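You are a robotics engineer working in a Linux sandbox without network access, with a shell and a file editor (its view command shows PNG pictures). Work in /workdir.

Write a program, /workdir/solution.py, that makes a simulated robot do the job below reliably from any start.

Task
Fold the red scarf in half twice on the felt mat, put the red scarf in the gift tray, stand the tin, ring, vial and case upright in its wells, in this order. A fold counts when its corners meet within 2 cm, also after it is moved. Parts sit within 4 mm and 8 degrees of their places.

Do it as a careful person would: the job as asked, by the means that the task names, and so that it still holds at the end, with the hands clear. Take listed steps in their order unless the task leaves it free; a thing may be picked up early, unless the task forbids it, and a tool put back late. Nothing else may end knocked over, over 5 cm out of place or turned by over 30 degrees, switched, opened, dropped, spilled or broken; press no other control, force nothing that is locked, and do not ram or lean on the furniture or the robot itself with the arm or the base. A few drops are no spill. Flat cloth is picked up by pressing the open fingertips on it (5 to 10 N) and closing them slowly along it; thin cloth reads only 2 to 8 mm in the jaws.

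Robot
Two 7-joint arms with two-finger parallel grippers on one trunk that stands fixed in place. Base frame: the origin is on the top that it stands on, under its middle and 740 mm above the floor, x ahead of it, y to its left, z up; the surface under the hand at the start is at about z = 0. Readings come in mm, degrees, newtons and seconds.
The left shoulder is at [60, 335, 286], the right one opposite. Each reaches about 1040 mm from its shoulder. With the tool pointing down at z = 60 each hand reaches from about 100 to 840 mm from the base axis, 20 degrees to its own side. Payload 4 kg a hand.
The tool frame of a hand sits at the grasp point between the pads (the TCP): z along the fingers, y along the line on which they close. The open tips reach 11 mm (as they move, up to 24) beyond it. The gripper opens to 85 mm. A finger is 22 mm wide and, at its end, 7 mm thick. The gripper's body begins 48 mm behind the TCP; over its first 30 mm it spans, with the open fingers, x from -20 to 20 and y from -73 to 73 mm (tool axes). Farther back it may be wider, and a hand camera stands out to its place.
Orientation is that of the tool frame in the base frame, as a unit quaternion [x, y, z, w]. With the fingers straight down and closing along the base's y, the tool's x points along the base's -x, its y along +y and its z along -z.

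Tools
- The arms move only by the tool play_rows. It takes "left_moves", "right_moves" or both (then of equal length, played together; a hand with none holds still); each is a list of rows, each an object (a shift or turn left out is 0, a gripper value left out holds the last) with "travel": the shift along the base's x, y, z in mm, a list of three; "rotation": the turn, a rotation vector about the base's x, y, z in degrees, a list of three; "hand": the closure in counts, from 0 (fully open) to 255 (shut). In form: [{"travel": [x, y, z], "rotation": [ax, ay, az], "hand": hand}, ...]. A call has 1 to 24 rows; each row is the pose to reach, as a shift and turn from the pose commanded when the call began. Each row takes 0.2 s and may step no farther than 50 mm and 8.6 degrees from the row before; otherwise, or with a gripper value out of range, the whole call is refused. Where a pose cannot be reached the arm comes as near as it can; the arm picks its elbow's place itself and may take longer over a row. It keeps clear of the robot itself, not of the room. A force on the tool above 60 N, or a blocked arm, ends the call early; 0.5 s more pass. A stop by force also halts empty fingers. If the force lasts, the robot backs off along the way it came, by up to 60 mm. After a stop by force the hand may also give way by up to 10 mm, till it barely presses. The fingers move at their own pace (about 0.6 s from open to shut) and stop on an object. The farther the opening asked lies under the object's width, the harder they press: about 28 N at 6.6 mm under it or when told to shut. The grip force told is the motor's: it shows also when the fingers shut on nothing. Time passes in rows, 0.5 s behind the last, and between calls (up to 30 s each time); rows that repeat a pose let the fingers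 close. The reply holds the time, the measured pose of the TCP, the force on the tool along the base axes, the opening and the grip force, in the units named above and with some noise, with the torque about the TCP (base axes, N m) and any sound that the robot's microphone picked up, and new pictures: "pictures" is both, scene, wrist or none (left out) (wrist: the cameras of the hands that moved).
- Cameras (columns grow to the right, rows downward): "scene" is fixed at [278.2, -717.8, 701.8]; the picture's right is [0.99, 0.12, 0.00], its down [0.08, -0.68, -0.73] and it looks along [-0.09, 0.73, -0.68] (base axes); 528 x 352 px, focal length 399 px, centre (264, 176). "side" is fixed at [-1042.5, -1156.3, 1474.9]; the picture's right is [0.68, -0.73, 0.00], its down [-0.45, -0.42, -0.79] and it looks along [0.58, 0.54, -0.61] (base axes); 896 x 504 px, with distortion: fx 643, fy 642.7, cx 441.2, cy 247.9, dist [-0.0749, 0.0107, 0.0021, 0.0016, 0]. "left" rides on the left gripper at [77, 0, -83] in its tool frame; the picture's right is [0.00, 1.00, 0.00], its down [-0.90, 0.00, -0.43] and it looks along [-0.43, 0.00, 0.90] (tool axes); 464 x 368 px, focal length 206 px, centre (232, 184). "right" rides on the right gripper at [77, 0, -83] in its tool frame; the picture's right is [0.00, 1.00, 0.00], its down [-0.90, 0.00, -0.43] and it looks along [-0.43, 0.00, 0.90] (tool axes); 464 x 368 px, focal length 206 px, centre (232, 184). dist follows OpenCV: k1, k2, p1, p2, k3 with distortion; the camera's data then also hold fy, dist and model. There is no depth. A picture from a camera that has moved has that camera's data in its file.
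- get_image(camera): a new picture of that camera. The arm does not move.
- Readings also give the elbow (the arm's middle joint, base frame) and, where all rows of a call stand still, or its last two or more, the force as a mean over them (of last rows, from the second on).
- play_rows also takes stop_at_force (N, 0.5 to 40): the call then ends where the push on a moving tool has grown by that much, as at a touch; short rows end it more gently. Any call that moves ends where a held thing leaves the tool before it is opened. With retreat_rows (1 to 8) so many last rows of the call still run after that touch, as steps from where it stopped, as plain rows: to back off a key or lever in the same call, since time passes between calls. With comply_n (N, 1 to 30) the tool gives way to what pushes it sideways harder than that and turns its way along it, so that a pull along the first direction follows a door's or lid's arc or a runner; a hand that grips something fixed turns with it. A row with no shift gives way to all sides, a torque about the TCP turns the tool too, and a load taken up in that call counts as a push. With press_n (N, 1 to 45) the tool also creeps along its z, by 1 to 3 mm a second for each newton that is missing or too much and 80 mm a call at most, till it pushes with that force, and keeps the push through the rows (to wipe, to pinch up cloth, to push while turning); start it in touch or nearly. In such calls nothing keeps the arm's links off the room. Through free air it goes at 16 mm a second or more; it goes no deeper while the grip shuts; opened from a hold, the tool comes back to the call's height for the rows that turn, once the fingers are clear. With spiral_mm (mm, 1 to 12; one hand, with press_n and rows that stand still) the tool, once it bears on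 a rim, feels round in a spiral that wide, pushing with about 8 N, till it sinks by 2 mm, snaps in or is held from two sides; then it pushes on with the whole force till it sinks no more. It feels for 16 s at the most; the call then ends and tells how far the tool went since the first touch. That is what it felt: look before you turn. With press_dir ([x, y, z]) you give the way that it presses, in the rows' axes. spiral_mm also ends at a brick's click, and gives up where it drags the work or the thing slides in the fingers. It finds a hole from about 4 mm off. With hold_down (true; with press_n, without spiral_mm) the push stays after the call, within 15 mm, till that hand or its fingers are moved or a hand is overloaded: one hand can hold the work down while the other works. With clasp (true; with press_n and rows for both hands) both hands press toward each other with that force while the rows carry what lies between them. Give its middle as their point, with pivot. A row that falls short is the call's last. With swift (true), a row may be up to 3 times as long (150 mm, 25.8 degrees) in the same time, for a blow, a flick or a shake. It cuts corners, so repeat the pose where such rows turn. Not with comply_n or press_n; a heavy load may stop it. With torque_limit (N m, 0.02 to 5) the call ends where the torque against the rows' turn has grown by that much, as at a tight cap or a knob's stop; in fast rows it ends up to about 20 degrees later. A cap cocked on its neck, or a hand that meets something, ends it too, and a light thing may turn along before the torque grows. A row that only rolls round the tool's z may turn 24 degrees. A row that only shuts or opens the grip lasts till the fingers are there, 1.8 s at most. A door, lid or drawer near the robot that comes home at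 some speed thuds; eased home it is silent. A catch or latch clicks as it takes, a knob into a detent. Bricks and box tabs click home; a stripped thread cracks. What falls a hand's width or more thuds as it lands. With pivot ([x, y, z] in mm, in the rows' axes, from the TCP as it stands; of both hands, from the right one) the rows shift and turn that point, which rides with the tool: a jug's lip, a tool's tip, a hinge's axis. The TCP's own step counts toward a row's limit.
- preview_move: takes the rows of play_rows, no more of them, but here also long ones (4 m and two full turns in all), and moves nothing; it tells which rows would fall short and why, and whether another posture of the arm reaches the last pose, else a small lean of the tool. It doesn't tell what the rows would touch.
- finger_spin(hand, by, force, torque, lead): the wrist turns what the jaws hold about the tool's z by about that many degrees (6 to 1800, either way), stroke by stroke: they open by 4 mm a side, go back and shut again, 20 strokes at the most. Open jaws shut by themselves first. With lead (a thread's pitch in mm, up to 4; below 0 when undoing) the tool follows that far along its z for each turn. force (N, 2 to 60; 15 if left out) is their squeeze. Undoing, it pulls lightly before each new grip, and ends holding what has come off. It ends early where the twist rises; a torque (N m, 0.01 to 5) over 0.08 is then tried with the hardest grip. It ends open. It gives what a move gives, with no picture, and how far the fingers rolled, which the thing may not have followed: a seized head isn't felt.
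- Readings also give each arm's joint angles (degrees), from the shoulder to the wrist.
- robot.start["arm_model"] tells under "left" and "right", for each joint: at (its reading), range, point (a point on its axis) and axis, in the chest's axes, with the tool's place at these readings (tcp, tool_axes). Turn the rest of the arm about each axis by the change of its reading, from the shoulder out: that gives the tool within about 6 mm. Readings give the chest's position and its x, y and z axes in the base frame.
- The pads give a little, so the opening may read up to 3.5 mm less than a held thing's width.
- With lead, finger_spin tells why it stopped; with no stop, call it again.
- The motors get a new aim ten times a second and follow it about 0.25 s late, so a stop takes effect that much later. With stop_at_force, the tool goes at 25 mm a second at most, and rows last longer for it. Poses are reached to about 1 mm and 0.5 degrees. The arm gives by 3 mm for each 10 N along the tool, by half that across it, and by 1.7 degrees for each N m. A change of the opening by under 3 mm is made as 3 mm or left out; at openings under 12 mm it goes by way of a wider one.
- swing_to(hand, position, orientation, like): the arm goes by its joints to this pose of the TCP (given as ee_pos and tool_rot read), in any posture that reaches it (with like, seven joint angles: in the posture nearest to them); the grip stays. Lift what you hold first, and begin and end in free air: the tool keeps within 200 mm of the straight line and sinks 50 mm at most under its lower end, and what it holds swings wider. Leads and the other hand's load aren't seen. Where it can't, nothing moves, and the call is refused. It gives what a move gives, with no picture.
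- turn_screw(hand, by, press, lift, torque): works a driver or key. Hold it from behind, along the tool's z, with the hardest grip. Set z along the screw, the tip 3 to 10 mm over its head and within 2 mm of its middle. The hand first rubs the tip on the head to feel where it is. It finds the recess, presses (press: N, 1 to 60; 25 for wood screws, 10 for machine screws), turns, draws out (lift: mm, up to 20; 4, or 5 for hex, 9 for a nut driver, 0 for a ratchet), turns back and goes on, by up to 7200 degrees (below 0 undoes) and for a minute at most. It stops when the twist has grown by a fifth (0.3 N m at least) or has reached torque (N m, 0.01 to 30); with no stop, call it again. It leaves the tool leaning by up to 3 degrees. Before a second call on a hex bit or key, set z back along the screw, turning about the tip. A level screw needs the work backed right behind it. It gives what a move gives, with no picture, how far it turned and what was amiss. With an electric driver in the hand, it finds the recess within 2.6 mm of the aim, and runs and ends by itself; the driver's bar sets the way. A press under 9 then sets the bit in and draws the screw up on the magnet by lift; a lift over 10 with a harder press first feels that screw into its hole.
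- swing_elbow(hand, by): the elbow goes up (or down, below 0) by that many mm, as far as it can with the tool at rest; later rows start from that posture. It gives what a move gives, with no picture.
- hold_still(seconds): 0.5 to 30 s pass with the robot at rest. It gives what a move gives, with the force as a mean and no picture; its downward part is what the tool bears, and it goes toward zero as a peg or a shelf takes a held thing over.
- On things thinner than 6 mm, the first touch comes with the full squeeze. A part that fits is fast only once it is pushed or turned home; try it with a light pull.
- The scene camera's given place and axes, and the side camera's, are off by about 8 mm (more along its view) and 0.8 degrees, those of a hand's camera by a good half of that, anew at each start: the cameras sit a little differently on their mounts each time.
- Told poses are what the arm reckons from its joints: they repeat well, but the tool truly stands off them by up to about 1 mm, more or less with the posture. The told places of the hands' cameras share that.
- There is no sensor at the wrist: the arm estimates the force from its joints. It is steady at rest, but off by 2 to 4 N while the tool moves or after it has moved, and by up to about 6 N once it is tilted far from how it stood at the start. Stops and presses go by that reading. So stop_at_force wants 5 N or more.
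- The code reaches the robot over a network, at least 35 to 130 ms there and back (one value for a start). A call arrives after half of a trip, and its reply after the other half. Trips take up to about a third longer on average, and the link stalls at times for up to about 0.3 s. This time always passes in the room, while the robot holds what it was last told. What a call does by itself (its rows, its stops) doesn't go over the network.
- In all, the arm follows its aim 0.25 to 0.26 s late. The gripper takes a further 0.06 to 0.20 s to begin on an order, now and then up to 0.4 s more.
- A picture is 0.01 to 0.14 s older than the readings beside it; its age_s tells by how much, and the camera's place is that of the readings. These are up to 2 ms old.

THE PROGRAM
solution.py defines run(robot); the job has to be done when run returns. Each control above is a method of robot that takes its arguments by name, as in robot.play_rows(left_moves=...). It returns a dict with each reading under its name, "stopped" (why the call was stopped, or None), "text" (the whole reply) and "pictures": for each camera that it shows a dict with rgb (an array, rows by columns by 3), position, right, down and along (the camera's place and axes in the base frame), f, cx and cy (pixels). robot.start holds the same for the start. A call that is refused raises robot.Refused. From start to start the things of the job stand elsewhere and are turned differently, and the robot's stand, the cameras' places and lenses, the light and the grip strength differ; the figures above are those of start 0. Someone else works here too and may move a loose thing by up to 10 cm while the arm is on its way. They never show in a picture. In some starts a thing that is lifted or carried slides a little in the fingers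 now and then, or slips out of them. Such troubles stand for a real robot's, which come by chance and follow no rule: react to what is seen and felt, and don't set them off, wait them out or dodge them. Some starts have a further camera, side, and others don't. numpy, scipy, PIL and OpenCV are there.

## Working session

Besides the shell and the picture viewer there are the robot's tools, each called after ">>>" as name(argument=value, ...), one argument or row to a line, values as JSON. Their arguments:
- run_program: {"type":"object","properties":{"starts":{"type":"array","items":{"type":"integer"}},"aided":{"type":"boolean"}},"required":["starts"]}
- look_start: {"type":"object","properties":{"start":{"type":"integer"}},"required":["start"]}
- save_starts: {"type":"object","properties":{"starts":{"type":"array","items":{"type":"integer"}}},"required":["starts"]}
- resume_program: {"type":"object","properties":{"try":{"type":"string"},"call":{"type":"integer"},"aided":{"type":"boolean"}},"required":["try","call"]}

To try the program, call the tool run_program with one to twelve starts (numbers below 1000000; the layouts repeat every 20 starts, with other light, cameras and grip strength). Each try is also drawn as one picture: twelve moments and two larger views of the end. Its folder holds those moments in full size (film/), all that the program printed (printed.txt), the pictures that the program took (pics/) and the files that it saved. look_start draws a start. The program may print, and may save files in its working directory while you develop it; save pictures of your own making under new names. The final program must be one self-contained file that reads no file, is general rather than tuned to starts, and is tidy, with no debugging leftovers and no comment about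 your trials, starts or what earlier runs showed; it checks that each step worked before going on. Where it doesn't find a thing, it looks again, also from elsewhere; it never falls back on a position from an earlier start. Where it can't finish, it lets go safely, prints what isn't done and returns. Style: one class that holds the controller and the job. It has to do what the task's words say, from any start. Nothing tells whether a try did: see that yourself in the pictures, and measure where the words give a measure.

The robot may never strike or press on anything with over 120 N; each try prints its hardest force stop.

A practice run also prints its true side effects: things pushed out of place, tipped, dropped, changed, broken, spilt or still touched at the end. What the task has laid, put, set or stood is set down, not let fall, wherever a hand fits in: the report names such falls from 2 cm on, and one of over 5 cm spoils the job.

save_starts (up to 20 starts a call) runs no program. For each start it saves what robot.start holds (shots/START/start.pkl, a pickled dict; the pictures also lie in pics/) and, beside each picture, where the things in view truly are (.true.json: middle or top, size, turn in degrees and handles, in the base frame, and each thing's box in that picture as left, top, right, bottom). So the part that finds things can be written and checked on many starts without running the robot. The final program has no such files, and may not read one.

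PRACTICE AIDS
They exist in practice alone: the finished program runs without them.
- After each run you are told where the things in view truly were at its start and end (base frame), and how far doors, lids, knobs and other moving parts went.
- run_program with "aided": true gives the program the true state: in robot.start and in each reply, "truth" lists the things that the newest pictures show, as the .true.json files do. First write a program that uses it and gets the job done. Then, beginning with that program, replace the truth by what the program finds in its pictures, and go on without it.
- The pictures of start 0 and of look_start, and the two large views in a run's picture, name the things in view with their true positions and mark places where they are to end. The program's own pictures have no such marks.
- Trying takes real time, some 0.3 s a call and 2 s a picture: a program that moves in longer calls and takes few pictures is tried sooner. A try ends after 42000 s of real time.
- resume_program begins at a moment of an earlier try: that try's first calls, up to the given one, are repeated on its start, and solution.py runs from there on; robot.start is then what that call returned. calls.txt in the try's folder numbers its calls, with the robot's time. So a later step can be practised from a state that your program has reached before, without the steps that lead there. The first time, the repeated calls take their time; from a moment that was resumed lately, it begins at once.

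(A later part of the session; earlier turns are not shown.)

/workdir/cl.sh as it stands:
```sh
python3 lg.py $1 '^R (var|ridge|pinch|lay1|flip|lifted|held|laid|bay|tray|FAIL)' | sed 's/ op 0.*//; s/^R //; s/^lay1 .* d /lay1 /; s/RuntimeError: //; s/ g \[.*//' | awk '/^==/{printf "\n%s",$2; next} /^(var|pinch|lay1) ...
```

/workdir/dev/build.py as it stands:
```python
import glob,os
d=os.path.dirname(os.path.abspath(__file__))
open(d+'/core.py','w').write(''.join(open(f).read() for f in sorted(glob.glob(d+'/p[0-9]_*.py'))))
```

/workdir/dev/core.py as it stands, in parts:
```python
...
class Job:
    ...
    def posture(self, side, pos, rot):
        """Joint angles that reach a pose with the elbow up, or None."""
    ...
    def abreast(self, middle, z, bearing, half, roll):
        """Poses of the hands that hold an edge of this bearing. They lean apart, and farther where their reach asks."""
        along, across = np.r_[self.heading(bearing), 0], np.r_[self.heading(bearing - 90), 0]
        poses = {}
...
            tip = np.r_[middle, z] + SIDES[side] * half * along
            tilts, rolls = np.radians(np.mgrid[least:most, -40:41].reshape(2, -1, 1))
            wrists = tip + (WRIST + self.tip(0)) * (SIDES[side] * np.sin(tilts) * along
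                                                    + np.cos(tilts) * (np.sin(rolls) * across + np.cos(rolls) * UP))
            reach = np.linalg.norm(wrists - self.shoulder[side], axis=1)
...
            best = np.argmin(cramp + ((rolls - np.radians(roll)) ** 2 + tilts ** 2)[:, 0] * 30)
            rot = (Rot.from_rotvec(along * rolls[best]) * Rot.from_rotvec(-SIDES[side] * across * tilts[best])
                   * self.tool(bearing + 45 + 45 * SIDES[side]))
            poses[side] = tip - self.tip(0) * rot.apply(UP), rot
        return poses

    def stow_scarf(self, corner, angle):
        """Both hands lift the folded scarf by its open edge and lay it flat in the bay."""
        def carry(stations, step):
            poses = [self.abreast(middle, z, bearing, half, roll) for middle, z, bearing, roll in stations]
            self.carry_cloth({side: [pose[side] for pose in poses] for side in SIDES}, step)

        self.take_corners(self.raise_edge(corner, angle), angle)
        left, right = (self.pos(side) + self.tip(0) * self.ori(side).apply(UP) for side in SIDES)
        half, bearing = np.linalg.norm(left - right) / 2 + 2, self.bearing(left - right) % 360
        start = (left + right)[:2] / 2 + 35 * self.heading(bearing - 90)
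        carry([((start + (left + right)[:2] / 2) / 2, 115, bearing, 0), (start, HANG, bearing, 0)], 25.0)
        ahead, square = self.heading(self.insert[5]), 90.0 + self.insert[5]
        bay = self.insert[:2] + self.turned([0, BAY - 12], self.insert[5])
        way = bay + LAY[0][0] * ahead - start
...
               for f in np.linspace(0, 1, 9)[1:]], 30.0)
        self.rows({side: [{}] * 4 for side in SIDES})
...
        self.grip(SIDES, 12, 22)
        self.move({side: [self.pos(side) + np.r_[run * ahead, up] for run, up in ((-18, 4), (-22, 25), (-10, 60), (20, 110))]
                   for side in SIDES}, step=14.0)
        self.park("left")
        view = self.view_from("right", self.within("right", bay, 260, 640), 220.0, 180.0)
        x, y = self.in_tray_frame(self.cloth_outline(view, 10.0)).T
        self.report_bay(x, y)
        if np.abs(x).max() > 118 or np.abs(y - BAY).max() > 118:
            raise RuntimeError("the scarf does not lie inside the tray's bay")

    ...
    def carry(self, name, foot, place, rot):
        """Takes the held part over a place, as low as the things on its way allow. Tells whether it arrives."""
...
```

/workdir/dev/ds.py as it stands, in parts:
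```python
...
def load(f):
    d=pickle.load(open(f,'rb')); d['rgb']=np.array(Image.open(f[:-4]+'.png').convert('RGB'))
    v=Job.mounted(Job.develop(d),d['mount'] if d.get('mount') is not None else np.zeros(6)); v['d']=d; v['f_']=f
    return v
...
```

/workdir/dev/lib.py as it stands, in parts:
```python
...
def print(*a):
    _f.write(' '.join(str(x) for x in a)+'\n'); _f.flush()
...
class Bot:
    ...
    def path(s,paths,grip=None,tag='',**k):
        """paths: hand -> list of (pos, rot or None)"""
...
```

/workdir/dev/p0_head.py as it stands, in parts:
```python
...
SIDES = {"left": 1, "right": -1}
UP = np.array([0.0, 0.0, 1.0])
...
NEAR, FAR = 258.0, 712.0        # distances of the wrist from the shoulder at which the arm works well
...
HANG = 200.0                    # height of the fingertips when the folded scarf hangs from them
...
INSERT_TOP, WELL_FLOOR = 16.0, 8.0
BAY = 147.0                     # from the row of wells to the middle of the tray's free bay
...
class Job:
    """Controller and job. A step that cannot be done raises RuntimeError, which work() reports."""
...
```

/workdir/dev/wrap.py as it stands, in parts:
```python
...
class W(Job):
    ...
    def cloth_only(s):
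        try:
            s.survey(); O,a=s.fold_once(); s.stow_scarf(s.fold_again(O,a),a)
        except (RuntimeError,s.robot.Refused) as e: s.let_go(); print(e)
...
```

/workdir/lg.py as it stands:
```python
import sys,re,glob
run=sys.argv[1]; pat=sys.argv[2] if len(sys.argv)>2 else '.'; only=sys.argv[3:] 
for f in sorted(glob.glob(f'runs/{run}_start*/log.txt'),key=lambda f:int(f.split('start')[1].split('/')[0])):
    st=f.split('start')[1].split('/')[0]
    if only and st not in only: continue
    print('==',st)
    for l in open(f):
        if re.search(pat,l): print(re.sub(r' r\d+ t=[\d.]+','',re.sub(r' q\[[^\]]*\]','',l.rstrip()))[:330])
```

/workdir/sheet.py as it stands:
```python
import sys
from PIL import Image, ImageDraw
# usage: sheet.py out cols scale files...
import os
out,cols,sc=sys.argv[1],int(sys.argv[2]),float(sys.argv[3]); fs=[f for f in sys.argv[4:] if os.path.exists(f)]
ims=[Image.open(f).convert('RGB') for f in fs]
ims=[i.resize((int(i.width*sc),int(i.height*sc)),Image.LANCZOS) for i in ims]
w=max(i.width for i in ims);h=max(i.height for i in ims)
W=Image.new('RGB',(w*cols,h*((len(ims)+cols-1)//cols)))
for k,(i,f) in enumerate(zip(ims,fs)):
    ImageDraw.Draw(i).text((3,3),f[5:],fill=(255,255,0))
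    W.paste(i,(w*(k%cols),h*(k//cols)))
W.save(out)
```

>>> resume_program(
  try="148_start66",
  call=51,
  aided=true,
)

```text
start 66: the program ran to its end; ended at 170 s after 23 calls; force stops 0; side effects: none; picture: runs/172_start66/film.png
truly, at the start (base frame, mm): red scarf middle [400.0, -47.0, 3.0], its own corners [[220.0, 133.0, 3.0], [220.0, -227.0, 3.0], [580.0, -227.0, 3.0], [580.0, 133.0, 3.0]], 100% lying open; felt mat top [460.0, -27.0, 3.0], turned 90.0 degrees; gift tray top [292.0, -438.0, 4.0], turned 90.0 degrees; hair pin tin middle [269.0, -767.0, 13.0], turned 86.0 degrees; wooden scarf ring middle [412.0, -722.0, 13.0], turned 141.0 degrees; glitter vial middle [91.0, -730.0, 21.0], turned -140.0 degrees; brooch case middle [123.0, -661.0, 15.0], turned 90.0 degrees; bare hair stick middle [232.0, -847.0, 22.0], turned -90.0 degrees; bare hair stick middle [232.0, -885.0, 22.0], turned -90.0 degrees; stick rest middle [210.0, -885.0, 11.0], turned -90.0 degrees; bare hair stick middle [232.0, -923.0, 22.0], turned -90.0 degrees; gift tray middle [292.0, -478.0, 15.0], turned -90.0 degrees
truly, at the end (base frame, mm): red scarf middle [322.0, -425.0, 17.0], its own corners [[365.0, -522.0, 12.0], [368.0, -513.0, 17.0], [367.0, -524.0, 14.0], [369.0, -513.0, 16.0]], 16% lying open; felt mat top [460.0, -27.0, 3.0], turned 90.0 degrees; gift tray top [292.0, -437.0, 4.0], turned 90.0 degrees; hair pin tin middle [269.0, -767.0, 13.0], turned 86.0 degrees; wooden scarf ring middle [412.0, -722.0, 13.0], turned 141.0 degrees; glitter vial middle [91.0, -730.0, 21.0], turned -140.0 degrees; brooch case middle [123.0, -661.0, 15.0], turned 90.0 degrees; gift tray middle [292.0, -477.0, 15.0], turned -90.0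 degrees; small wicker basket middle [497.0, -487.0, 20.0], turned -90.0 degrees; folded teal t-shirt middle [345.0, 368.0, 31.0], turned -89.0 degrees; folded teal t-shirt middle [355.0, 372.0, 10.0], turned -91.0 degrees
```

```bash
cd /workdir; grep '^R' runs/172_start66/log.txt; tail -3 runs/172_start66/printed.txt; python3 sheet.py /tmp/s.png 3 1.0 $(ls runs/172_start66/v*right.png)
```

```text
R flip [-173,-3] [[-1,1],[-4,6],[0,4],[-9,0]] z [4,3,4,4] max 10 top 26 op 0.25
R lifted 0.00 w2.0 [[-3,5],[-1,5],[1,3],[-10,2]] z [18,14,17,20] max 11 top 100 op 0.18
R held [[22,14],[16,12],[25,11],[13,9]] max 13 w 2.0 2.0 mid [-19,66,-37]
R laid [[21,15],[16,12],[24,12],[12,11]] max 12 w 2.0 2.0 mid [-39,13,-22]
R bay [-56,89,-85,110]
R tray [[-2,-4],[1,5],[0,-6],[2,5]] z [12,17,14,16] max 11 top 40 op 0.16
```

View /tmp/s.png

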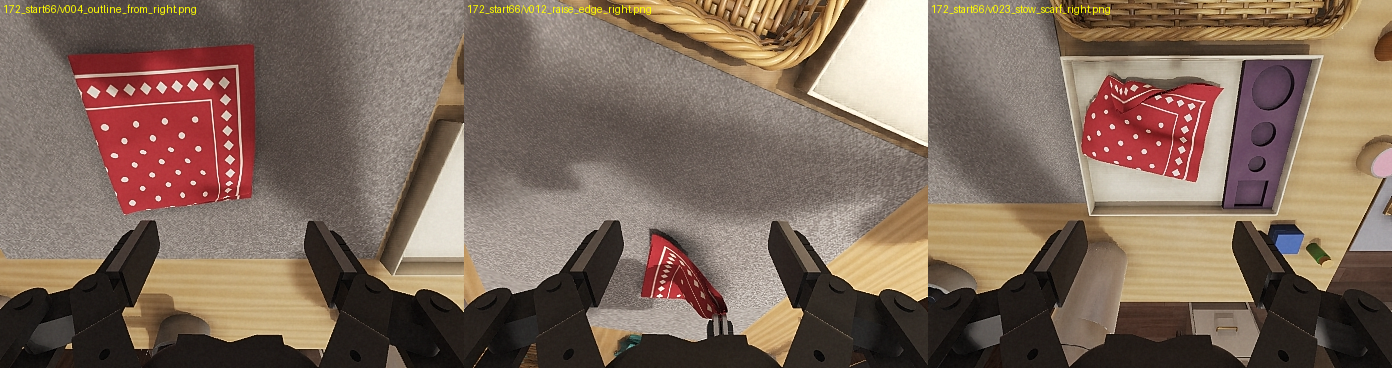

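```bash
cd /workdir && cp dev/p3_cloth.py dev/old_p3_layplus.txt && python3 - <<'E'
p='dev/p3_cloth.py'; t=open(p).read()
t=t.replace('''for side, least, ahead in (("left", 22, 200), ("right", 5, 240)):''','''for side, least, most in (("left", 22, 41), ("right", 5, 33)):''')
t=t.replace("np.mgrid[least:41, -40:41]","np.mgrid[least:most, -40:41]")
t=t.replace('''            cramp = np.max([NEAR - reach, reach - FAR, ahead - wrists[:, 0], 0 * reach], 0)
''','''            room = np.min([np.linalg.norm((wrists - post)[:, :2], axis=1)
                           for post in (self.chest, *self.shoulder.values())], 0)
            cramp = np.max([NEAR - reach, reach - FAR, 200 - room, 0 * reach], 0)
''')
t=t.replace("BAY - 4]","BAY - 12]")
t=t.replace('''        carry([(start + way * f + 40 * np.sin(np.pi * f) * ahead, HANG, bearing + (square - bearing) * min(1, 1.5 * f), 28 * f)
''','''        carry([(start + way * f, HANG, bearing + (square - bearing) * min(1, 1.5 * f), 0)
''')
t=t.replace("carry([(bay + run * ahead, z, square, 28) for run, z in LAY], 18.0)","carry([(bay + run * ahead, z, square, roll) for run, z, roll in LAY], 18.0)")
t=t.replace("((20, 4), (26, 25), (26, 90))","((-18, 4), (-22, 25), (-10, 60), (20, 110))")
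open(p,'w').write(t)
p='dev/p0_head.py'; t=open(p).read()
a=t.index('LAY = '); b=t.index('INSERT_TOP, WELL')
t=t[:a]+'''LAY = ((68, 185, 0), (60, 152, 0), (20, 112, -5), (-35, 52, -12), (-58, 18, -15))     # across the bay: run, height, roll
'''+t[b:]
open(p,'w').write(t)
E
python3 dev/build.py; cd dev; python3 - <<'E'
import pickle,numpy as np
from core import *
class R: start=pickle.load(open('/workdir/shots/0/start.pkl','rb'))
j=Job(R)
for cx,cy in ((400,353),(350,353),(400,303),(400,153),(400,53),(350,3),(400,-47),(350,-97)):
    bay=np.array([cx-108,cy-402]); o=[]
    for run,z,roll in LAY[::2]:
        P=j.abreast(bay+[run,0],z,90.,54,roll)
        o.append(' '.join(f"{h[0]}{np.round(np.degrees(np.arcsin(-P[h][1].apply(UP)[:2]))).astype(int)}{'' if j.posture(h,*P[h]) is not None else 'X'}" for h in SIDES))
    print(cx,cy,' | '.join(o))
E
```

```text
400 353 l[ 0 22] r[ 0 -5] | l[-5 22] r[-5 -5] | l[-3 22] r[-3 -5]
350 353 l[ 0 22] r[ 0 -5] | l[-5 22] r[-5 -5] | l[ 6 22] r[ 5 -5]
400 303 l[ 0 22] r[ 0 -5] | l[-5 22] r[-5 -5] | l[-8 22] r[ 5 -5]
400 153 l[ 0 22] r[ 0 -5] | l[-5 22] r[-5 -5] | l[-7 22] r[14 -5]
400 53 l[ 0 22] r[ 0 -5] | l[-5 22] r[-5 -5] | l[-9 22] r[  6 -12]
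350 3 l[ 0 22] r[ 0 -5] | l[-5 22] r[-5 -5] | l[ 7 22] r[ -7 -21]
400 -47 l[ 0 22] r[ 0 -5] | l[-5 22] r[-5 -5] | l[ 4 22] r[-10  -9]
350 -97 l[-8 22] r[ 0 -5] | l[ 0 22] r[-5 -5] | l[14 22] r[-15  -5]
```

```bash
cd /workdir && cat > solution.py <<'E'
import sys; sys.path.insert(0,'/workdir/dev')
from wrap import *
def run(robot): W(robot).cloth_only()
E
cp solution.py dev/cloth_wrapper.py
```

```text
(no output)
```

>>> run_program(
  starts=[60,61,62,64,65,66,69,71,72,75,76,78],
  aided=true,
)

```text
start 60: the program ran to its end; ended at 184 s after 81 calls; force stops 0; side effects: none; picture: runs/173_start60/film.png
truly, at the start (base frame, mm): red scarf middle [400.0, 353.0, 3.0], its own corners [[220.0, 533.0, 3.0], [220.0, 173.0, 3.0], [580.0, 173.0, 3.0], [580.0, 533.0, 3.0]], 100% lying open; felt mat top [460.0, 373.0, 3.0], turned 90.0 degrees; gift tray top [292.0, -38.0, 4.0], turned 90.0 degrees; hair pin tin middle [81.0, -224.0, 13.0], turned -163.0 degrees; wooden scarf ring middle [187.0, -309.0, 13.0], turned 4.0 degrees; glitter vial middle [101.0, -143.0, 21.0], turned -26.0 degrees; brooch case middle [392.0, -306.0, 15.0], turned -133.0 degrees; small wicker basket middle [504.0, -79.0, 20.0], turned -91.0 degrees; gift tray middle [292.0, -78.0, 15.0], turned -90.0 degrees; hair stick pattern card middle [619.0, -645.0, 133.0], turned -90.0 degrees; bare hair stick middle [232.0, -447.0, 22.0], turned -90.0 degrees; bare hair stick middle [232.0, -485.0, 22.0], turned -90.0 degrees; stick rest middle [210.0, -485.0, 11.0], turned -90.0 degrees
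truly, at the end (base frame, mm): red scarf middle [293.0, -41.0, 12.0], its own corners [[216.0, -121.0, 15.0], [213.0, -115.0, 8.0], [204.0, -115.0, 19.0], [215.0, -115.0, 15.0]], 21% lying open; felt mat top [460.0, 373.0, 3.0], turned 90.0 degrees; gift tray top [292.0, -38.0, 4.0], turned 90.0 degrees; hair pin tin middle [81.0, -224.0, 13.0], turned -163.0 degrees; wooden scarf ring middle [187.0, -309.0, 13.0], turned 4.0 degrees; glitter vial middle [101.0, -143.0, 21.0], turned -26.0 degrees; brooch case middle [392.0, -306.0, 15.0], turned -133.0 degrees; gift tray middle [292.0, -78.0, 15.0], turned -90.0 degrees; small wicker basket middle [507.0, -78.0, 20.0], turned -92.0 degrees; folded teal t-shirt middle [345.0, 768.0, 31.0], turned -89.0 degrees; folded teal t-shirt middle [355.0, 772.0, 10.0], turned -91.0 degrees; bare hair stick middle [232.0, -447.0, 22.0], turned -90.0 degrees

start 61: the program ran to its end; ended at 170 s after 73 calls; force stops 0; side effects: none; picture: runs/173_start61/film.png
truly, at the start (base frame, mm): red scarf middle [400.0, 353.0, 3.0], its own corners [[220.0, 533.0, 3.0], [220.0, 173.0, 3.0], [580.0, 173.0, 3.0], [580.0, 533.0, 3.0]], 100% lying open; felt mat top [460.0, 373.0, 3.0], turned 90.0 degrees; gift tray top [292.0, -37.0, 4.0], turned 90.0 degrees; hair pin tin middle [217.0, -318.0, 13.0], turned 50.0 degrees; wooden scarf ring middle [302.0, -301.0, 13.0], turned -33.0 degrees; glitter vial middle [503.0, -315.0, 21.0], turned 85.0 degrees; brooch case middle [396.0, -309.0, 15.0], turned -169.0 degrees; small wicker basket middle [566.0, -109.0, 20.0], turned -74.0 degrees; gift tray middle [292.0, -77.0, 15.0], turned -90.0 degrees; bare hair stick middle [232.0, -446.0, 22.0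], turned -90.0 degrees; bare hair stick middle [232.0, -484.0, 22.0], turned -90.0 degrees
truly, at the end (base frame, mm): red scarf middle [299.0, -41.0, 12.0], its own corners [[223.0, -127.0, 12.0], [285.0, -51.0, 5.0], [209.0, -122.0, 18.0], [223.0, -120.0, 11.0]], 22% lying open; felt mat top [460.0, 373.0, 3.0], turned 90.0 degrees; gift tray top [292.0, -37.0, 4.0], turned 90.0 degrees; hair pin tin middle [217.0, -318.0, 13.0], turned 50.0 degrees; wooden scarf ring middle [302.0, -301.0, 13.0], turned -33.0 degrees; glitter vial middle [503.0, -315.0, 21.0], turned 85.0 degrees; brooch case middle [396.0, -309.0, 15.0], turned -169.0 degrees; gift tray middle [292.0, -77.0, 15.0], turned -90.0 degrees; small wicker basket middle [568.0, -109.0, 20.0], turned -75.0 degrees; folded teal t-shirt middle [345.0, 768.0, 31.0], turned -89.0 degrees; folded teal t-shirt middle [355.0, 772.0, 10.0], turned -91.0 degrees; bare hair stick middle [232.0, -446.0, 22.0], turned -90.0 degrees

start 62: the program ran to its end; ended at 168 s after 73 calls; force stops 0; side effects: none; picture: runs/173_start62/film.png
truly, at the start (base frame, mm): red scarf middle [400.0, 153.0, 3.0], its own corners [[220.0, 333.0, 3.0], [220.0, -27.0, 3.0], [580.0, -27.0, 3.0], [580.0, 333.0, 3.0]], 100% lying open; felt mat top [460.0, 173.0, 3.0], turned 90.0 degrees; gift tray top [292.0, -238.0, 4.0], turned 90.0 degrees; hair pin tin middle [545.0, -533.0, 13.0], turned -57.0 degrees; wooden scarf ring middle [162.0, -542.0, 13.0], turned -142.0 degrees; glitter vial middle [369.0, -502.0, 21.0], turned 82.0 degrees; brooch case middle [301.0, -531.0, 15.0], turned -171.0 degrees; hair stick pattern card middle [619.0, -845.0, 133.0], turned -90.0 degrees; bare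 hair stick middle [232.0, -647.0, 22.0], turned -90.0 degrees; bare hair stick middle [232.0, -685.0, 22.0], turned -90.0 degrees; bare hair stick middle [232.0, -723.0, 22.0], turned -90.0 degrees; stick rest middle [210.0, -685.0, 11.0], turned -90.0 degrees; small wicker basket middle [531.0, -291.0, 20.0], turned -88.0 degrees; gift tray middle [292.0, -278.0, 15.0], turned -90.0 degrees; pearl bead middle [260.0, -830.0, 11.0], turned -90.0 degrees; pearl bead middle [210.0, -830.0, 11.0], turned -90.0 degrees
truly, at the end (base frame, mm): red scarf middle [289.0, -250.0, 13.0], its own corners [[222.0, -324.0, 22.0], [211.0, -325.0, 16.0], [208.0, -329.0, 21.0], [217.0, -316.0, 15.0]], 21% lying open; felt mat top [460.0, 173.0, 3.0], turned 90.0 degrees; gift tray top [292.0, -238.0, 4.0], turned 90.0 degrees; hair pin tin middle [545.0, -533.0, 13.0], turned -57.0 degrees; wooden scarf ring middle [162.0, -542.0, 13.0], turned -142.0 degrees; glitter vial middle [369.0, -502.0, 21.0], turned 82.0 degrees; brooch case middle [301.0, -531.0, 15.0], turned -171.0 degrees; gift tray middle [292.0, -278.0, 15.0], turned -90.0 degrees; small wicker basket middle [530.0, -283.0, 20.0], turned -89.0 degrees; folded teal t-shirt middle [345.0, 568.0, 31.0], turned -89.0 degrees; folded teal t-shirt middle [355.0, 572.0, 10.0], turned -91.0 degrees

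start 64: the program ran to its end; ended at 161 s after 73 calls; force stops 0; side effects: none; picture: runs/173_start64/film.png
truly, at the start (base frame, mm): red scarf middle [400.0, 53.0, 3.0], its own corners [[220.0, 233.0, 3.0], [220.0, -127.0, 3.0], [580.0, -127.0, 3.0], [580.0, 233.0, 3.0]], 100% lying open; felt mat top [460.0, 73.0, 3.0], turned 90.0 degrees; gift tray top [292.0, -338.0, 4.0], turned 90.0 degrees; hair pin tin middle [565.0, -610.0, 13.0], turned 148.0 degrees; wooden scarf ring middle [143.0, -638.0, 13.0], turned 179.0 degrees; glitter vial middle [202.0, -559.0, 21.0], turned -104.0 degrees; brooch case middle [487.0, -625.0, 15.0], turned 161.0 degrees; bare hair stick middle [232.0, -747.0, 22.0], turned -90.0 degrees; bare hair stick middle [232.0, -785.0, 22.0], turned -90.0 degrees; small wicker basket middle [498.0, -391.0, 20.0], turned -91.0 degrees; gift tray middle [292.0, -378.0, 15.0], turned -90.0 degrees; stick rest middle [210.0, -785.0, 11.0], turned -90.0 degrees; bare hair stick middle [232.0, -823.0, 22.0], turned -90.0 degrees; hair stick pattern card middle [619.0, -945.0, 133.0], turned -90.0 degrees; pearl bead middle [260.0, -930.0, 11.0], turned -90.0 degrees
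truly, at the end (base frame, mm): red scarf middle [288.0, -349.0, 12.0], its own corners [[229.0, -434.0, 23.0], [210.0, -424.0, 22.0], [218.0, -431.0, 31.0], [221.0, -422.0, 22.0]], 21% lying open; gift tray top [292.0, -338.0, 4.0], turned 90.0 degrees; hair pin tin middle [565.0, -610.0, 13.0], turned 148.0 degrees; wooden scarf ring middle [143.0, -638.0, 13.0], turned 179.0 degrees; glitter vial middle [202.0, -559.0, 21.0], turned -104.0 degrees; brooch case middle [487.0, -625.0, 15.0], turned 161.0 degrees; gift tray middle [292.0, -378.0, 15.0], turned -90.0 degrees; small wicker basket middle [498.0, -391.0, 20.0], turned -91.0 degrees; folded teal t-shirt middle [345.0, 468.0, 31.0], turned -89.0 degrees; folded teal t-shirt middle [355.0, 472.0, 10.0], turned -91.0 degrees

start 65: the program ran to its end; ended at 169 s after 72 calls; force stops 0; side effects: none; picture: runs/173_start65/film.png
truly, at the start (base frame, mm): red scarf middle [400.0, 353.0, 3.0], its own corners [[220.0, 533.0, 3.0], [220.0, 173.0, 3.0], [580.0, 173.0, 3.0], [580.0, 533.0, 3.0]], 100% lying open; felt mat top [460.0, 373.0, 3.0], turned 90.0 degrees; gift tray top [292.0, -37.0, 4.0], turned 90.0 degrees; hair pin tin middle [571.0, -369.0, 13.0], turned -5.0 degrees; wooden scarf ring middle [125.0, -100.0, 13.0], turned -146.0 degrees; glitter vial middle [258.0, -361.0, 21.0], turned -35.0 degrees; brooch case middle [419.0, -350.0, 15.0], turned 14.0 degrees; small wicker basket middle [527.0, -110.0, 20.0], turned -92.0 degrees; gift tray middle [292.0, -77.0, 15.0], turned -90.0 degrees; bare hair stick middle [232.0, -446.0, 22.0], turned -90.0 degrees
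truly, at the end (base frame, mm): red scarf middle [294.0, -45.0, 12.0], its own corners [[230.0, -129.0, 20.0], [217.0, -120.0, 4.0], [209.0, -127.0, 19.0], [218.0, -115.0, 15.0]], 21% lying open; felt mat top [460.0, 373.0, 3.0], turned 90.0 degrees; gift tray top [292.0, -37.0, 4.0], turned 90.0 degrees; hair pin tin middle [571.0, -369.0, 13.0], turned -5.0 degrees; wooden scarf ring middle [125.0, -100.0, 13.0], turned -146.0 degrees; glitter vial middle [258.0, -361.0, 21.0], turned -35.0 degrees; brooch case middle [419.0, -350.0, 15.0], turned 14.0 degrees; gift tray middle [292.0, -77.0, 15.0], turned -90.0 degrees; small wicker basket middle [537.0, -103.0, 20.0], turned -89.0 degrees; folded teal t-shirt middle [345.0, 768.0, 31.0], turned -89.0 degrees; folded teal t-shirt middle [355.0, 772.0, 10.0], turned -91.0 degrees; bare hair stick middle [232.0, -446.0, 22.0], turned -90.0 degrees

start 66: the program ran to its end; ended at 171 s after 73 calls; force stops 0; side effects: none; picture: runs/173_start66/film.png
truly, at the start (base frame, mm): red scarf middle [400.0, -47.0, 3.0], its own corners [[220.0, 133.0, 3.0], [220.0, -227.0, 3.0], [580.0, -227.0, 3.0], [580.0, 133.0, 3.0]], 100% lying open; felt mat top [460.0, -27.0, 3.0], turned 90.0 degrees; gift tray top [292.0, -438.0, 4.0], turned 90.0 degrees; hair pin tin middle [269.0, -767.0, 13.0], turned 86.0 degrees; wooden scarf ring middle [412.0, -722.0, 13.0], turned 141.0 degrees; glitter vial middle [91.0, -730.0, 21.0], turned -140.0 degrees; brooch case middle [123.0, -661.0, 15.0], turned 90.0 degrees; bare hair stick middle [232.0, -847.0, 22.0], turned -90.0 degrees; bare hair stick middle [232.0, -885.0, 22.0], turned -90.0 degrees; stick rest middle [210.0, -885.0, 11.0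], turned -90.0 degrees; bare hair stick middle [232.0, -923.0, 22.0], turned -90.0 degrees; gift tray middle [292.0, -478.0, 15.0], turned -90.0 degrees
truly, at the end (base frame, mm): red scarf middle [286.0, -443.0, 14.0], its own corners [[237.0, -527.0, 16.0], [217.0, -529.0, 20.0], [214.0, -525.0, 24.0], [230.0, -517.0, 15.0]], 21% lying open; felt mat top [460.0, -27.0, 3.0], turned 90.0 degrees; gift tray top [292.0, -438.0, 4.0], turned 90.0 degrees; hair pin tin middle [269.0, -767.0, 13.0], turned 86.0 degrees; wooden scarf ring middle [412.0, -722.0, 13.0], turned 141.0 degrees; glitter vial middle [91.0, -730.0, 21.0], turned -140.0 degrees; brooch case middle [123.0, -661.0, 15.0], turned 90.0 degrees; gift tray middle [292.0, -478.0, 15.0], turned -90.0 degrees; small wicker basket middle [496.0, -487.0, 20.0], turned -90.0 degrees; folded teal t-shirt middle [345.0, 368.0, 31.0], turned -89.0 degrees; folded teal t-shirt middle [355.0, 372.0, 10.0], turned -91.0 degrees; bare hair stick middle [232.0, -847.0, 22.0], turned -90.0 degrees

start 69: the program ran to its end; ended at 163 s after 72 calls; force stops 0; side effects: none; picture: runs/173_start69/film.png
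truly, at the start (base frame, mm): red scarf middle [350.0, -97.0, 3.0], its own corners [[170.0, 83.0, 3.0], [170.0, -277.0, 3.0], [530.0, -277.0, 3.0], [530.0, 83.0, 3.0]], 100% lying open; felt mat top [410.0, -77.0, 3.0], turned 90.0 degrees; gift tray top [242.0, -488.0, 4.0], turned 90.0 degrees; hair pin tin middle [11.0, -748.0, 13.0], turned 102.0 degrees; wooden scarf ring middle [230.0, -786.0, 13.0], turned 176.0 degrees; glitter vial middle [86.0, -677.0, 21.0], turned -39.0 degrees; brooch case middle [464.0, -746.0, 15.0], turned -91.0 degrees; small wicker basket middle [462.0, -536.0, 20.0], turned -96.0 degrees; gift tray middle [242.0, -528.0, 15.0], turned -90.0 degrees; folded teal t-shirt middle [295.0, 318.0, 31.0], turned -89.0 degrees; folded teal t-shirt middle [305.0, 322.0, 10.0], turned -91.0 degrees
truly, at the end (base frame, mm): red scarf middle [248.0, -496.0, 11.0], its own corners [[175.0, -572.0, 24.0], [166.0, -573.0, 18.0], [172.0, -576.0, 26.0], [175.0, -569.0, 22.0]], 22% lying open; felt mat top [410.0, -77.0, 3.0], turned 90.0 degrees; gift tray top [242.0, -488.0, 4.0], turned 90.0 degrees; hair pin tin middle [11.0, -748.0, 13.0], turned 102.0 degrees; wooden scarf ring middle [230.0, -786.0, 13.0], turned 176.0 degrees; glitter vial middle [86.0, -677.0, 21.0], turned -39.0 degrees; brooch case middle [464.0, -746.0, 15.0], turned -91.0 degrees; gift tray middle [242.0, -528.0, 15.0], turned -90.0 degrees; small wicker basket middle [462.0, -536.0, 20.0], turned -96.0 degrees; folded teal t-shirt middle [295.0, 318.0, 31.0], turned -89.0 degrees; folded teal t-shirt middle [305.0, 322.0, 10.0], turned -91.0 degrees; teal t-shirt middle [598.0, 402.0, 40.0], its own corners (two of the hem, then the upper outer ends) [[519.0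, 397.0, 9.0], [591.0, 406.0, 9.0], [647.0, 303.0, 9.0], [543.0, 479.0, 9.0]], the middle of its top edge [682.0, 379.0, 13.0], 20% lying open; wicker basket middle [595.0, 392.0, 45.0], turned -90.0 degrees; bare hair stick middle [182.0, -897.0, 22.0], turned -90.0 degrees

start 71: the program ran to its end; ended at 168 s after 73 calls; force stops 0; side effects: none; picture: runs/173_start71/film.png
truly, at the start (base frame, mm): red scarf middle [400.0, 53.0, 3.0], its own corners [[220.0, 233.0, 3.0], [220.0, -127.0, 3.0], [580.0, -127.0, 3.0], [580.0, 233.0, 3.0]], 100% lying open; felt mat top [460.0, 73.0, 3.0], turned 90.0 degrees; gift tray top [292.0, -338.0, 4.0], turned 90.0 degrees; hair pin tin middle [388.0, -616.0, 13.0], turned -72.0 degrees; wooden scarf ring middle [167.0, -580.0, 13.0], turned 93.0 degrees; glitter vial middle [100.0, -637.0, 21.0], turned 35.0 degrees; brooch case middle [512.0, -626.0, 15.0], turned 39.0 degrees; bare hair stick middle [232.0, -823.0, 22.0], turned -90.0 degrees; bare hair stick middle [232.0, -785.0, 22.0], turned -90.0 degrees; bare hair stick middle [232.0, -747.0, 22.0], turned -90.0 degrees; stick rest middle [210.0, -785.0, 11.0], turned -90.0 degrees; spacer bead middle [160.0, -930.0, 8.0], turned -90.0 degrees; pearl bead middle [210.0, -930.0, 11.0], turned -90.0 degrees; pearl bead middle [260.0, -930.0, 11.0], turned -90.0 degrees; bead tray middle [210.0, -1030.0, 5.0], turned -90.0 degrees; small wicker basket middle [522.0, -392.0, 20.0], turned -99.0 degrees
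truly, at the end (base frame, mm): red scarf middle [292.0, -345.0, 12.0], its own corners [[218.0, -423.0, 21.0], [212.0, -420.0, 19.0], [216.0, -428.0, 22.0], [220.0, -415.0, 17.0]], 21% lying open; felt mat top [460.0, 73.0, 3.0], turned 90.0 degrees; gift tray top [292.0, -338.0, 4.0], turned 90.0 degrees; hair pin tin middle [388.0, -616.0, 13.0], turned -72.0 degrees; wooden scarf ring middle [167.0, -580.0, 13.0], turned 93.0 degrees; glitter vial middle [100.0, -637.0, 21.0], turned 35.0 degrees; brooch case middle [512.0, -626.0, 15.0], turned 39.0 degrees; gift tray middle [292.0, -378.0, 15.0], turned -90.0 degrees; small wicker basket middle [522.0, -392.0, 20.0], turned -99.0 degrees; folded teal t-shirt middle [345.0, 468.0, 31.0], turned -89.0 degrees; folded teal t-shirt middle [355.0, 472.0, 10.0], turned -91.0 degrees

start 72: the program ran to its end; ended at 163 s after 71 calls; force stops 0; side effects: none; picture: runs/173_start72/film.png
truly, at the start (base frame, mm): red scarf middle [350.0, 3.0, 3.0], its own corners [[170.0, 183.0, 3.0], [170.0, -177.0, 3.0], [530.0, -177.0, 3.0], [530.0, 183.0, 3.0]], 100% lying open; felt mat top [410.0, 23.0, 3.0], turned 90.0 degrees; gift tray top [242.0, -387.0, 4.0], turned 90.0 degrees; hair pin tin middle [75.0, -614.0, 13.0], turned 163.0 degrees; wooden scarf ring middle [369.0, -690.0, 13.0], turned 30.0 degrees; glitter vial middle [469.0, -695.0, 21.0], turned -77.0 degrees; brooch case middle [290.0, -664.0, 15.0], turned -11.0 degrees; bare hair stick middle [182.0, -796.0, 22.0], turned -90.0 degrees; bare hair stick middle [182.0, -834.0, 22.0], turned -90.0 degrees; stick rest middle [160.0, -835.0, 11.0], turned -90.0 degrees; bare hair stick middle [182.0, -872.0, 22.0],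 turned -90.0 degrees; gift tray middle [242.0, -427.0, 15.0], turned -90.0 degrees; pearl bead middle [160.0, -980.0, 11.0], turned -90.0 degrees; pearl bead middle [210.0, -980.0, 11.0], turned -90.0 degrees; spacer bead middle [110.0, -980.0, 8.0], turned -90.0 degrees
truly, at the end (base frame, mm): red scarf middle [239.0, -399.0, 12.0], its own corners [[176.0, -484.0, 13.0], [164.0, -479.0, 17.0], [167.0, -487.0, 18.0], [171.0, -474.0, 16.0]], 21% lying open; felt mat top [410.0, 23.0, 3.0], turned 90.0 degrees; gift tray top [242.0, -387.0, 4.0], turned 90.0 degrees; hair pin tin middle [75.0, -614.0, 13.0], turned 163.0 degrees; wooden scarf ring middle [369.0, -690.0, 13.0], turned 30.0 degrees; glitter vial middle [469.0, -695.0, 21.0], turned -77.0 degrees; brooch case middle [290.0, -664.0, 15.0], turned -11.0 degrees; gift tray middle [242.0, -427.0, 15.0], turned -90.0 degrees; small wicker basket middle [457.0, -438.0, 20.0], turned -92.0 degrees; folded teal t-shirt middle [295.0, 418.0, 31.0], turned -89.0 degrees; folded teal t-shirt middle [305.0, 422.0, 10.0], turned -91.0 degrees; teal t-shirt middle [598.0, 502.0, 40.0], its own corners (two of the hem, then the upper outer ends) [[519.0, 497.0, 9.0], [591.0, 506.0, 9.0], [647.0, 404.0, 9.0], [543.0, 579.0, 9.0]], the middle of its top edge [682.0, 480.0, 13.0], 20% lying open; wicker basket middle [595.0, 493.0, 45.0], turned -90.0 degrees; bare hair stick middle [182.0, -796.0, 22.0], turned -90.0 degrees

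start 75: the program ran to its end; ended at 160 s after 71 calls; force stops 0; side effects: none; picture: runs/173_start75/film.png
truly, at the start (base frame, mm): red scarf middle [350.0, 3.0, 3.0], its own corners [[170.0, 183.0, 3.0], [170.0, -177.0, 3.0], [530.0, -177.0, 3.0], [530.0, 183.0, 3.0]], 100% lying open; felt mat top [410.0, 23.0, 3.0], turned 90.0 degrees; gift tray top [242.0, -388.0, 4.0], turned 90.0 degrees; hair pin tin middle [44.0, -629.0, 13.0], turned 74.0 degrees; wooden scarf ring middle [260.0, -647.0, 13.0], turned -21.0 degrees; glitter vial middle [366.0, -710.0, 21.0], turned 144.0 degrees; brooch case middle [429.0, -690.0, 15.0], turned -3.0 degrees; bare hair stick middle [182.0, -797.0, 22.0], turned -90.0 degrees; bare hair stick middle [182.0, -835.0, 22.0], turned -90.0 degrees; stick rest middle [160.0, -835.0, 11.0], turned -90.0 degrees; bare hair stick middle [182.0, -873.0, 22.0], turned -90.0 degrees; gift tray middle [242.0, -428.0, 15.0], turned -90.0 degrees
truly, at the end (base frame, mm): red scarf middle [235.0, -397.0, 12.0], its own corners [[174.0, -479.0, 19.0], [163.0, -477.0, 21.0], [165.0, -483.0, 19.0], [172.0, -467.0, 20.0]], 21% lying open; felt mat top [410.0, 23.0, 3.0], turned 90.0 degrees; gift tray top [242.0, -388.0, 4.0], turned 90.0 degrees; hair pin tin middle [44.0, -629.0, 13.0], turned 74.0 degrees; wooden scarf ring middle [260.0, -647.0, 13.0], turned -21.0 degrees; glitter vial middle [366.0, -710.0, 21.0], turned 144.0 degrees; brooch case middle [429.0, -690.0, 15.0], turned -3.0 degrees; gift tray middle [242.0, -428.0, 15.0], turned -90.0 degrees; small wicker basket middle [490.0, -453.0, 20.0], turned -93.0 degrees; folded teal t-shirt middle [295.0, 418.0, 31.0], turned -89.0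 degrees; folded teal t-shirt middle [305.0, 422.0, 10.0], turned -91.0 degrees; teal t-shirt middle [598.0, 502.0, 40.0], its own corners (two of the hem, then the upper outer ends) [[519.0, 497.0, 9.0], [591.0, 506.0, 9.0], [647.0, 403.0, 9.0], [543.0, 579.0, 9.0]], the middle of its top edge [682.0, 479.0, 13.0], 20% lying open; wicker basket middle [595.0, 492.0, 45.0], turned -90.0 degrees; bare hair stick middle [182.0, -797.0, 22.0], turned -90.0 degrees

start 76: the program ran to its end; ended at 79 s after 36 calls; force stops 0; side effects: none; picture: runs/173_start76/film.png
truly, at the start (base frame, mm): red scarf middle [400.0, 303.0, 3.0], its own corners [[220.0, 483.0, 3.0], [220.0, 123.0, 3.0], [580.0, 123.0, 3.0], [580.0, 483.0, 3.0]], 100% lying open; felt mat top [460.0, 323.0, 3.0], turned 90.0 degrees; gift tray top [292.0, -87.0, 4.0], turned 90.0 degrees; hair pin tin middle [237.0, -346.0, 13.0], turned -85.0 degrees; wooden scarf ring middle [433.0, -378.0, 13.0], turned 1.0 degrees; glitter vial middle [605.0, -348.0, 21.0], turned -138.0 degrees; brooch case middle [329.0, -384.0, 15.0], turned 121.0 degrees; small wicker basket middle [496.0, -137.0, 20.0], turned -90.0 degrees; bare hair stick middle [232.0, -496.0, 22.0], turned -90.0 degrees; bare hair stick middle [232.0, -534.0, 22.0], turned -90.0 degrees; hair stick pattern card middle [619.0, -695.0, 133.0], turned -90.0 degrees; bare hair stick middle [232.0, -572.0, 22.0], turned -90.0 degrees; gift tray middle [292.0, -127.0, 15.0], turned -90.0 degrees; stick rest middle [210.0, -535.0, 11.0], turned -90.0 degrees
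truly, at the end (base frame, mm): red scarf middle [400.0, 303.0, 3.0], its own corners [[220.0, 483.0, 3.0], [220.0, 123.0, 3.0], [580.0, 123.0, 3.0], [580.0, 483.0, 3.0]], 100% lying open; felt mat top [460.0, 323.0, 3.0], turned 90.0 degrees; gift tray top [292.0, -87.0, 4.0], turned 90.0 degrees; hair pin tin middle [237.0, -346.0, 13.0], turned -85.0 degrees; wooden scarf ring middle [433.0, -378.0, 13.0], turned 1.0 degrees; glitter vial middle [605.0, -348.0, 21.0], turned -138.0 degrees; brooch case middle [329.0, -384.0, 15.0], turned 121.0 degrees; folded teal t-shirt middle [345.0, 718.0, 31.0], turned -89.0 degrees; folded teal t-shirt middle [355.0, 722.0, 10.0], turned -91.0 degrees; hair stick pattern card middle [619.0, -695.0, 133.0], turned -90.0 degrees
the gift tray is not in sight

start 78: the program ran to its end; ended at 171 s after 72 calls; force stops 0; side effects: none; picture: runs/173_start78/film.png
truly, at the start (base frame, mm): red scarf middle [350.0, 353.0, 3.0], its own corners [[170.0, 533.0, 3.0], [170.0, 173.0, 3.0], [530.0, 173.0, 3.0], [530.0, 533.0, 3.0]], 100% lying open; felt mat top [410.0, 373.0, 3.0], turned 90.0 degrees; gift tray top [242.0, -37.0, 4.0], turned 90.0 degrees; hair pin tin middle [373.0, -303.0, 13.0], turned -97.0 degrees; wooden scarf ring middle [189.0, -349.0, 13.0], turned 143.0 degrees; glitter vial middle [449.0, -348.0, 21.0], turned 24.0 degrees; brooch case middle [179.0, -275.0, 15.0], turned -66.0 degrees; small wicker basket middle [482.0, -85.0, 20.0], turned -90.0 degrees; gift tray middle [242.0, -77.0, 15.0], turned -90.0 degrees; hair stick pattern card middle [569.0, -645.0, 133.0], turned -90.0 degrees; bare hair stick middle [182.0, -446.0, 22.0], turned -90.0 degrees
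truly, at the end (base frame, mm): red scarf middle [250.0, -38.0, 13.0], its own corners [[171.0, -123.0, 15.0], [274.0, -31.0, 4.0], [161.0, -115.0, 20.0], [170.0, -118.0, 12.0]], 22% lying open; felt mat top [410.0, 373.0, 3.0], turned 90.0 degrees; gift tray top [242.0, -37.0, 4.0], turned 90.0 degrees; hair pin tin middle [373.0, -303.0, 13.0], turned -97.0 degrees; wooden scarf ring middle [189.0, -349.0, 13.0], turned 143.0 degrees; glitter vial middle [449.0, -348.0, 21.0], turned 24.0 degrees; brooch case middle [179.0, -275.0, 15.0], turned -66.0 degrees; gift tray middle [242.0, -77.0, 15.0], turned -90.0 degrees; small wicker basket middle [480.0, -83.0, 20.0], turned -92.0 degrees; folded teal t-shirt middle [295.0, 768.0, 31.0], turned -89.0 degrees; folded teal t-shirt middle [305.0, 772.0, 10.0], turned -91.0 degrees; bare hair stick middle [182.0, -446.0, 22.0], turned -90.0 degrees
```

```bash
cd /workdir; sh cl.sh 173; python3 sheet.py /tmp/s.png 4 0.85 $(for d in runs/173_start*; do ls $d/v*right.png | tail -1; done)
```

```text
60 27.5 27.3; l6.8 r1.7 r13.5 [1.6, 1.6]; [-13,6] [-10,6];
   flip [-173,2] [[1,12],[-14,8],[-8,-1],[-1,14]] z [5,3,4,4] max 17 top 25
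   lifted 0.00 w2.1 [[-7,10],[-15,6],[-8,-2],[-11,10]] z [22,9,25,22] max 19 top 102
   held [[16,18],[16,18],[17,7],[13,19]] max 12 w 2.1 2.1 mid [-21,68,-34]
   laid [[16,19],[14,18],[15,8],[12,19]] max 12 w 2.1 2.1 mid [62,5,-26] bay [-92,87,-91,89]
   tray [[4,-4],[1,2],[-8,2],[3,2]] z [15,8,19,15] max 14 top 37
61 23.9 23.8; l7.0 r4.2 [1.6, 1.6]; [-12,7] [-5,7];
   flip [-176,-3] [[1,6],[-4,8],[-1,0],[-2,8]] z [5,3,4,4] max 9 top 27
   lifted 0.00 w2.0 [[-15,8],[-13,2],[-15,-7],[-19,7]] z [9,3,11,9] max 15 top 108
   held [[18,24],[23,22],[20,11],[14,23]] max 15 w 2.0 1.6 mid [-24,70,-38]
   laid [[19,24],[-55,44],[18,11],[13,23]] max 95 w 2.0 1.6 mid [66,6,-27] bay [-85,98,-90,90]
   tray [[-12,-22],[50,54],[-26,-17],[-12,-15]] z [12,5,18,11] max 105 top 38
62 31.8 30.0; l6.3 r4.7 [1.6, 1.6]; [-10,5] [-2,5];
   flip [-174,-5] [[-2,2],[0,5],[0,-1],[-6,5]] z [5,3,4,4] max 8 top 28
   lifted 0.00 w1.6 [[-12,7],[2,7],[-4,-3],[-18,6]] z [11,7,11,13] max 21 top 117
   held [[19,22],[22,17],[29,15],[14,21]] max 17 w 1.6 2.1 mid [-21,67,-40]
   laid [[19,22],[22,16],[29,14],[13,21]] max 17 w 1.6 2.1 mid [55,-2,-26] bay [-89,80,-103,78]
   tray [[8,0],[-4,-2],[-6,-6],[2,8]] z [22,16,21,15] max 17 top 46
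64 22.6 23.0; l7.4 r5.8 [1.7, 1.7]; [-7,6] [-1,6];
   flip [-174,-4] [[1,3],[1,6],[1,0],[-5,6]] z [5,3,4,4] max 8 top 25
   lifted 0.00 w2.0 [[3,8],[4,4],[3,-1],[-6,7]] z [14,10,16,16] max 12 top 101
   held [[27,17],[19,11],[31,10],[18,16]] max 13 w 2.0 2.0 mid [-20,65,-41]
   laid [[28,18],[18,11],[28,9],[18,16]] max 14 w 2.0 2.0 mid [58,0,-26] bay [-91,84,-97,86]
   tray [[10,-6],[-10,4],[-2,-3],[2,6]] z [23,22,31,22] max 21 top 34
65 25.8 24.5; l7.3 r2.7 [1.6, 1.6]; [-9,6] [-4,6];
   flip [-171,3] [[0,9],[-6,7],[-4,-2],[-6,11]] z [5,3,4,4] max 13 top 28
   lifted 0.00 w1.9 [[-2,10],[-11,5],[-3,-4],[-15,8]] z [16,3,20,19] max 21 top 98
   held [[26,22],[17,19],[26,7],[14,19]] max 16 w 1.9 1.9 mid [-20,68,-38]
   laid [[27,22],[20,19],[26,9],[15,19]] max 16 w 1.9 1.9 mid [62,0,-28] bay [-86,88,-94,82]
   tray [[12,-6],[-2,3],[-10,-4],[0,8]] z [20,4,19,15] max 22 top 39
66 17.5 17.4; l5.1 r4.3 [1.6, 1.6]; [0,3] [-2,3];
   flip [-179,-7] [[0,7],[-3,3],[-1,0],[-9,4]] z [4,3,4,4] max 9 top 27
   lifted 0.00 w2.0 [[-7,15],[2,3],[3,1],[-16,15]] z [13,14,16,16] max 24 top 111
   held [[16,22],[16,9],[20,5],[7,26]] max 24 w 2.0 2.0 mid [-20,63,-37]
   laid [[16,23],[19,10],[14,5],[7,26]] max 22 w 2.0 2.0 mid [53,5,-26] bay [-85,84,-93,97]
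   tray [[12,-2],[-8,-4],[-10,0],[6,8]] z [16,20,24,15] max 24 top 42
69 23.0 22.6; l5.7 r5.5 [1.5, 1.5]; [-12,6] [-2,6];
   flip [-178,-6] [[-5,1],[-1,6],[0,1],[-4,7]] z [4,3,4,4] max 7 top 26
   lifted 0.00 w2.1 [[-13,8],[-8,3],[-9,-2],[-15,7]] z [11,9,11,12] max 11 top 106
   held [[16,20],[18,13],[22,13],[14,19]] max 11 w 2.1 2.1 mid [-20,65,-38]
   laid [[16,20],[17,13],[20,12],[14,20]] max 9 w 2.1 2.1 mid [63,0,-28] bay [-80,92,-98,86]
   tray [[3,0],[-6,0],[0,-4],[3,4]] z [24,18,26,22] max 11 top 29
71 17.2 17.2; l6.5 r4.2 [1.5, 1.5]; [-12,6] [-1,7];
   flip [-173,-3] [[-4,0],[0,7],[1,1],[-5,6]] z [5,3,4,4] max 8 top 25
   lifted 0.00 w2.0 [[-10,8],[0,5],[-3,-2],[-14,10]] z [18,12,14,18] max 17 top 106
   held [[15,18],[16,12],[24,9],[10,19]] max 17 w 2.0 2.0 mid [-21,66,-35]
   laid [[15,19],[15,11],[23,10],[10,19]] max 16 w 2.0 2.0 mid [60,3,-24] bay [-80,87,-94,85]
   tray [[2,-2],[-4,2],[0,-6],[4,6]] z [21,19,22,17] max 14 top 40
72 23.7 24.3; l6.1 r5.4 [1.7, 1.7]; [-8,3] [-6,2];
   flip [-177,-5] [[0,2],[-3,5],[1,2],[-3,4]] z [5,3,4,4] max 5 top 27
   lifted 0.00 w1.9 [[-8,8],[-3,3],[-1,0],[-12,7]] z [15,13,14,16] max 13 top 111
   held [[18,18],[20,12],[26,11],[14,17]] max 14 w 1.9 1.9 mid [-19,67,-38]
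   laid [[19,19],[20,12],[25,11],[13,18]] max 13 w 1.9 1.9 mid [57,2,-25] bay [-87,82,-97,86]
   tray [[6,-3],[-6,2],[-2,-6],[2,7]] z [13,17,18,16] max 14 top 35
75 26.3 27.5; l6.2 r5.7 [1.7, 1.7]; [-9,4] [-4,4];
   flip [-177,-5] [[2,3],[-3,4],[-1,0],[-6,3]] z [5,3,4,4] max 8 top 26
   lifted 0.00 w2.0 [[-3,11],[0,3],[1,0],[-13,8]] z [18,17,18,22] max 17 top 108
   held [[18,18],[21,12],[27,11],[10,15]] max 18 w 2.0 2.0 mid [-21,63,-39]
   laid [[19,19],[20,13],[26,11],[10,16]] max 17 w 2.0 2.0 mid [54,3,-26] bay [-93,81,-95,84]
   tray [[6,-2],[-6,0],[-4,-6],[4,10]] z [19,21,19,20] max 17 top 34
76
   FAIL the gift tray is not in sight
78 28.7 27.2; l8.2 r4.4 [1.5, 1.5]; [-9,5] [-7,4];
   flip [-169,1] [[-1,4],[-7,8],[-5,2],[-5,5]] z [5,3,4,4] max 7 top 32
   lifted 0.00 w2.1 [[-14,7],[-18,4],[-20,-3],[-19,5]] z [9,4,12,10] max 12 top 111
   held [[20,21],[20,23],[16,12],[16,20]] max 16 w 2.1 1.5 mid [-23,69,-34]
   laid [[20,22],[-74,34],[14,12],[14,20]] max 131 w 2.1 1.5 mid [63,10,-27] bay [-83,101,-85,95]
   tray [[-23,-26],[80,66],[-33,-18],[-24,-21]] z [15,4,20,12] max 142 top 40
```

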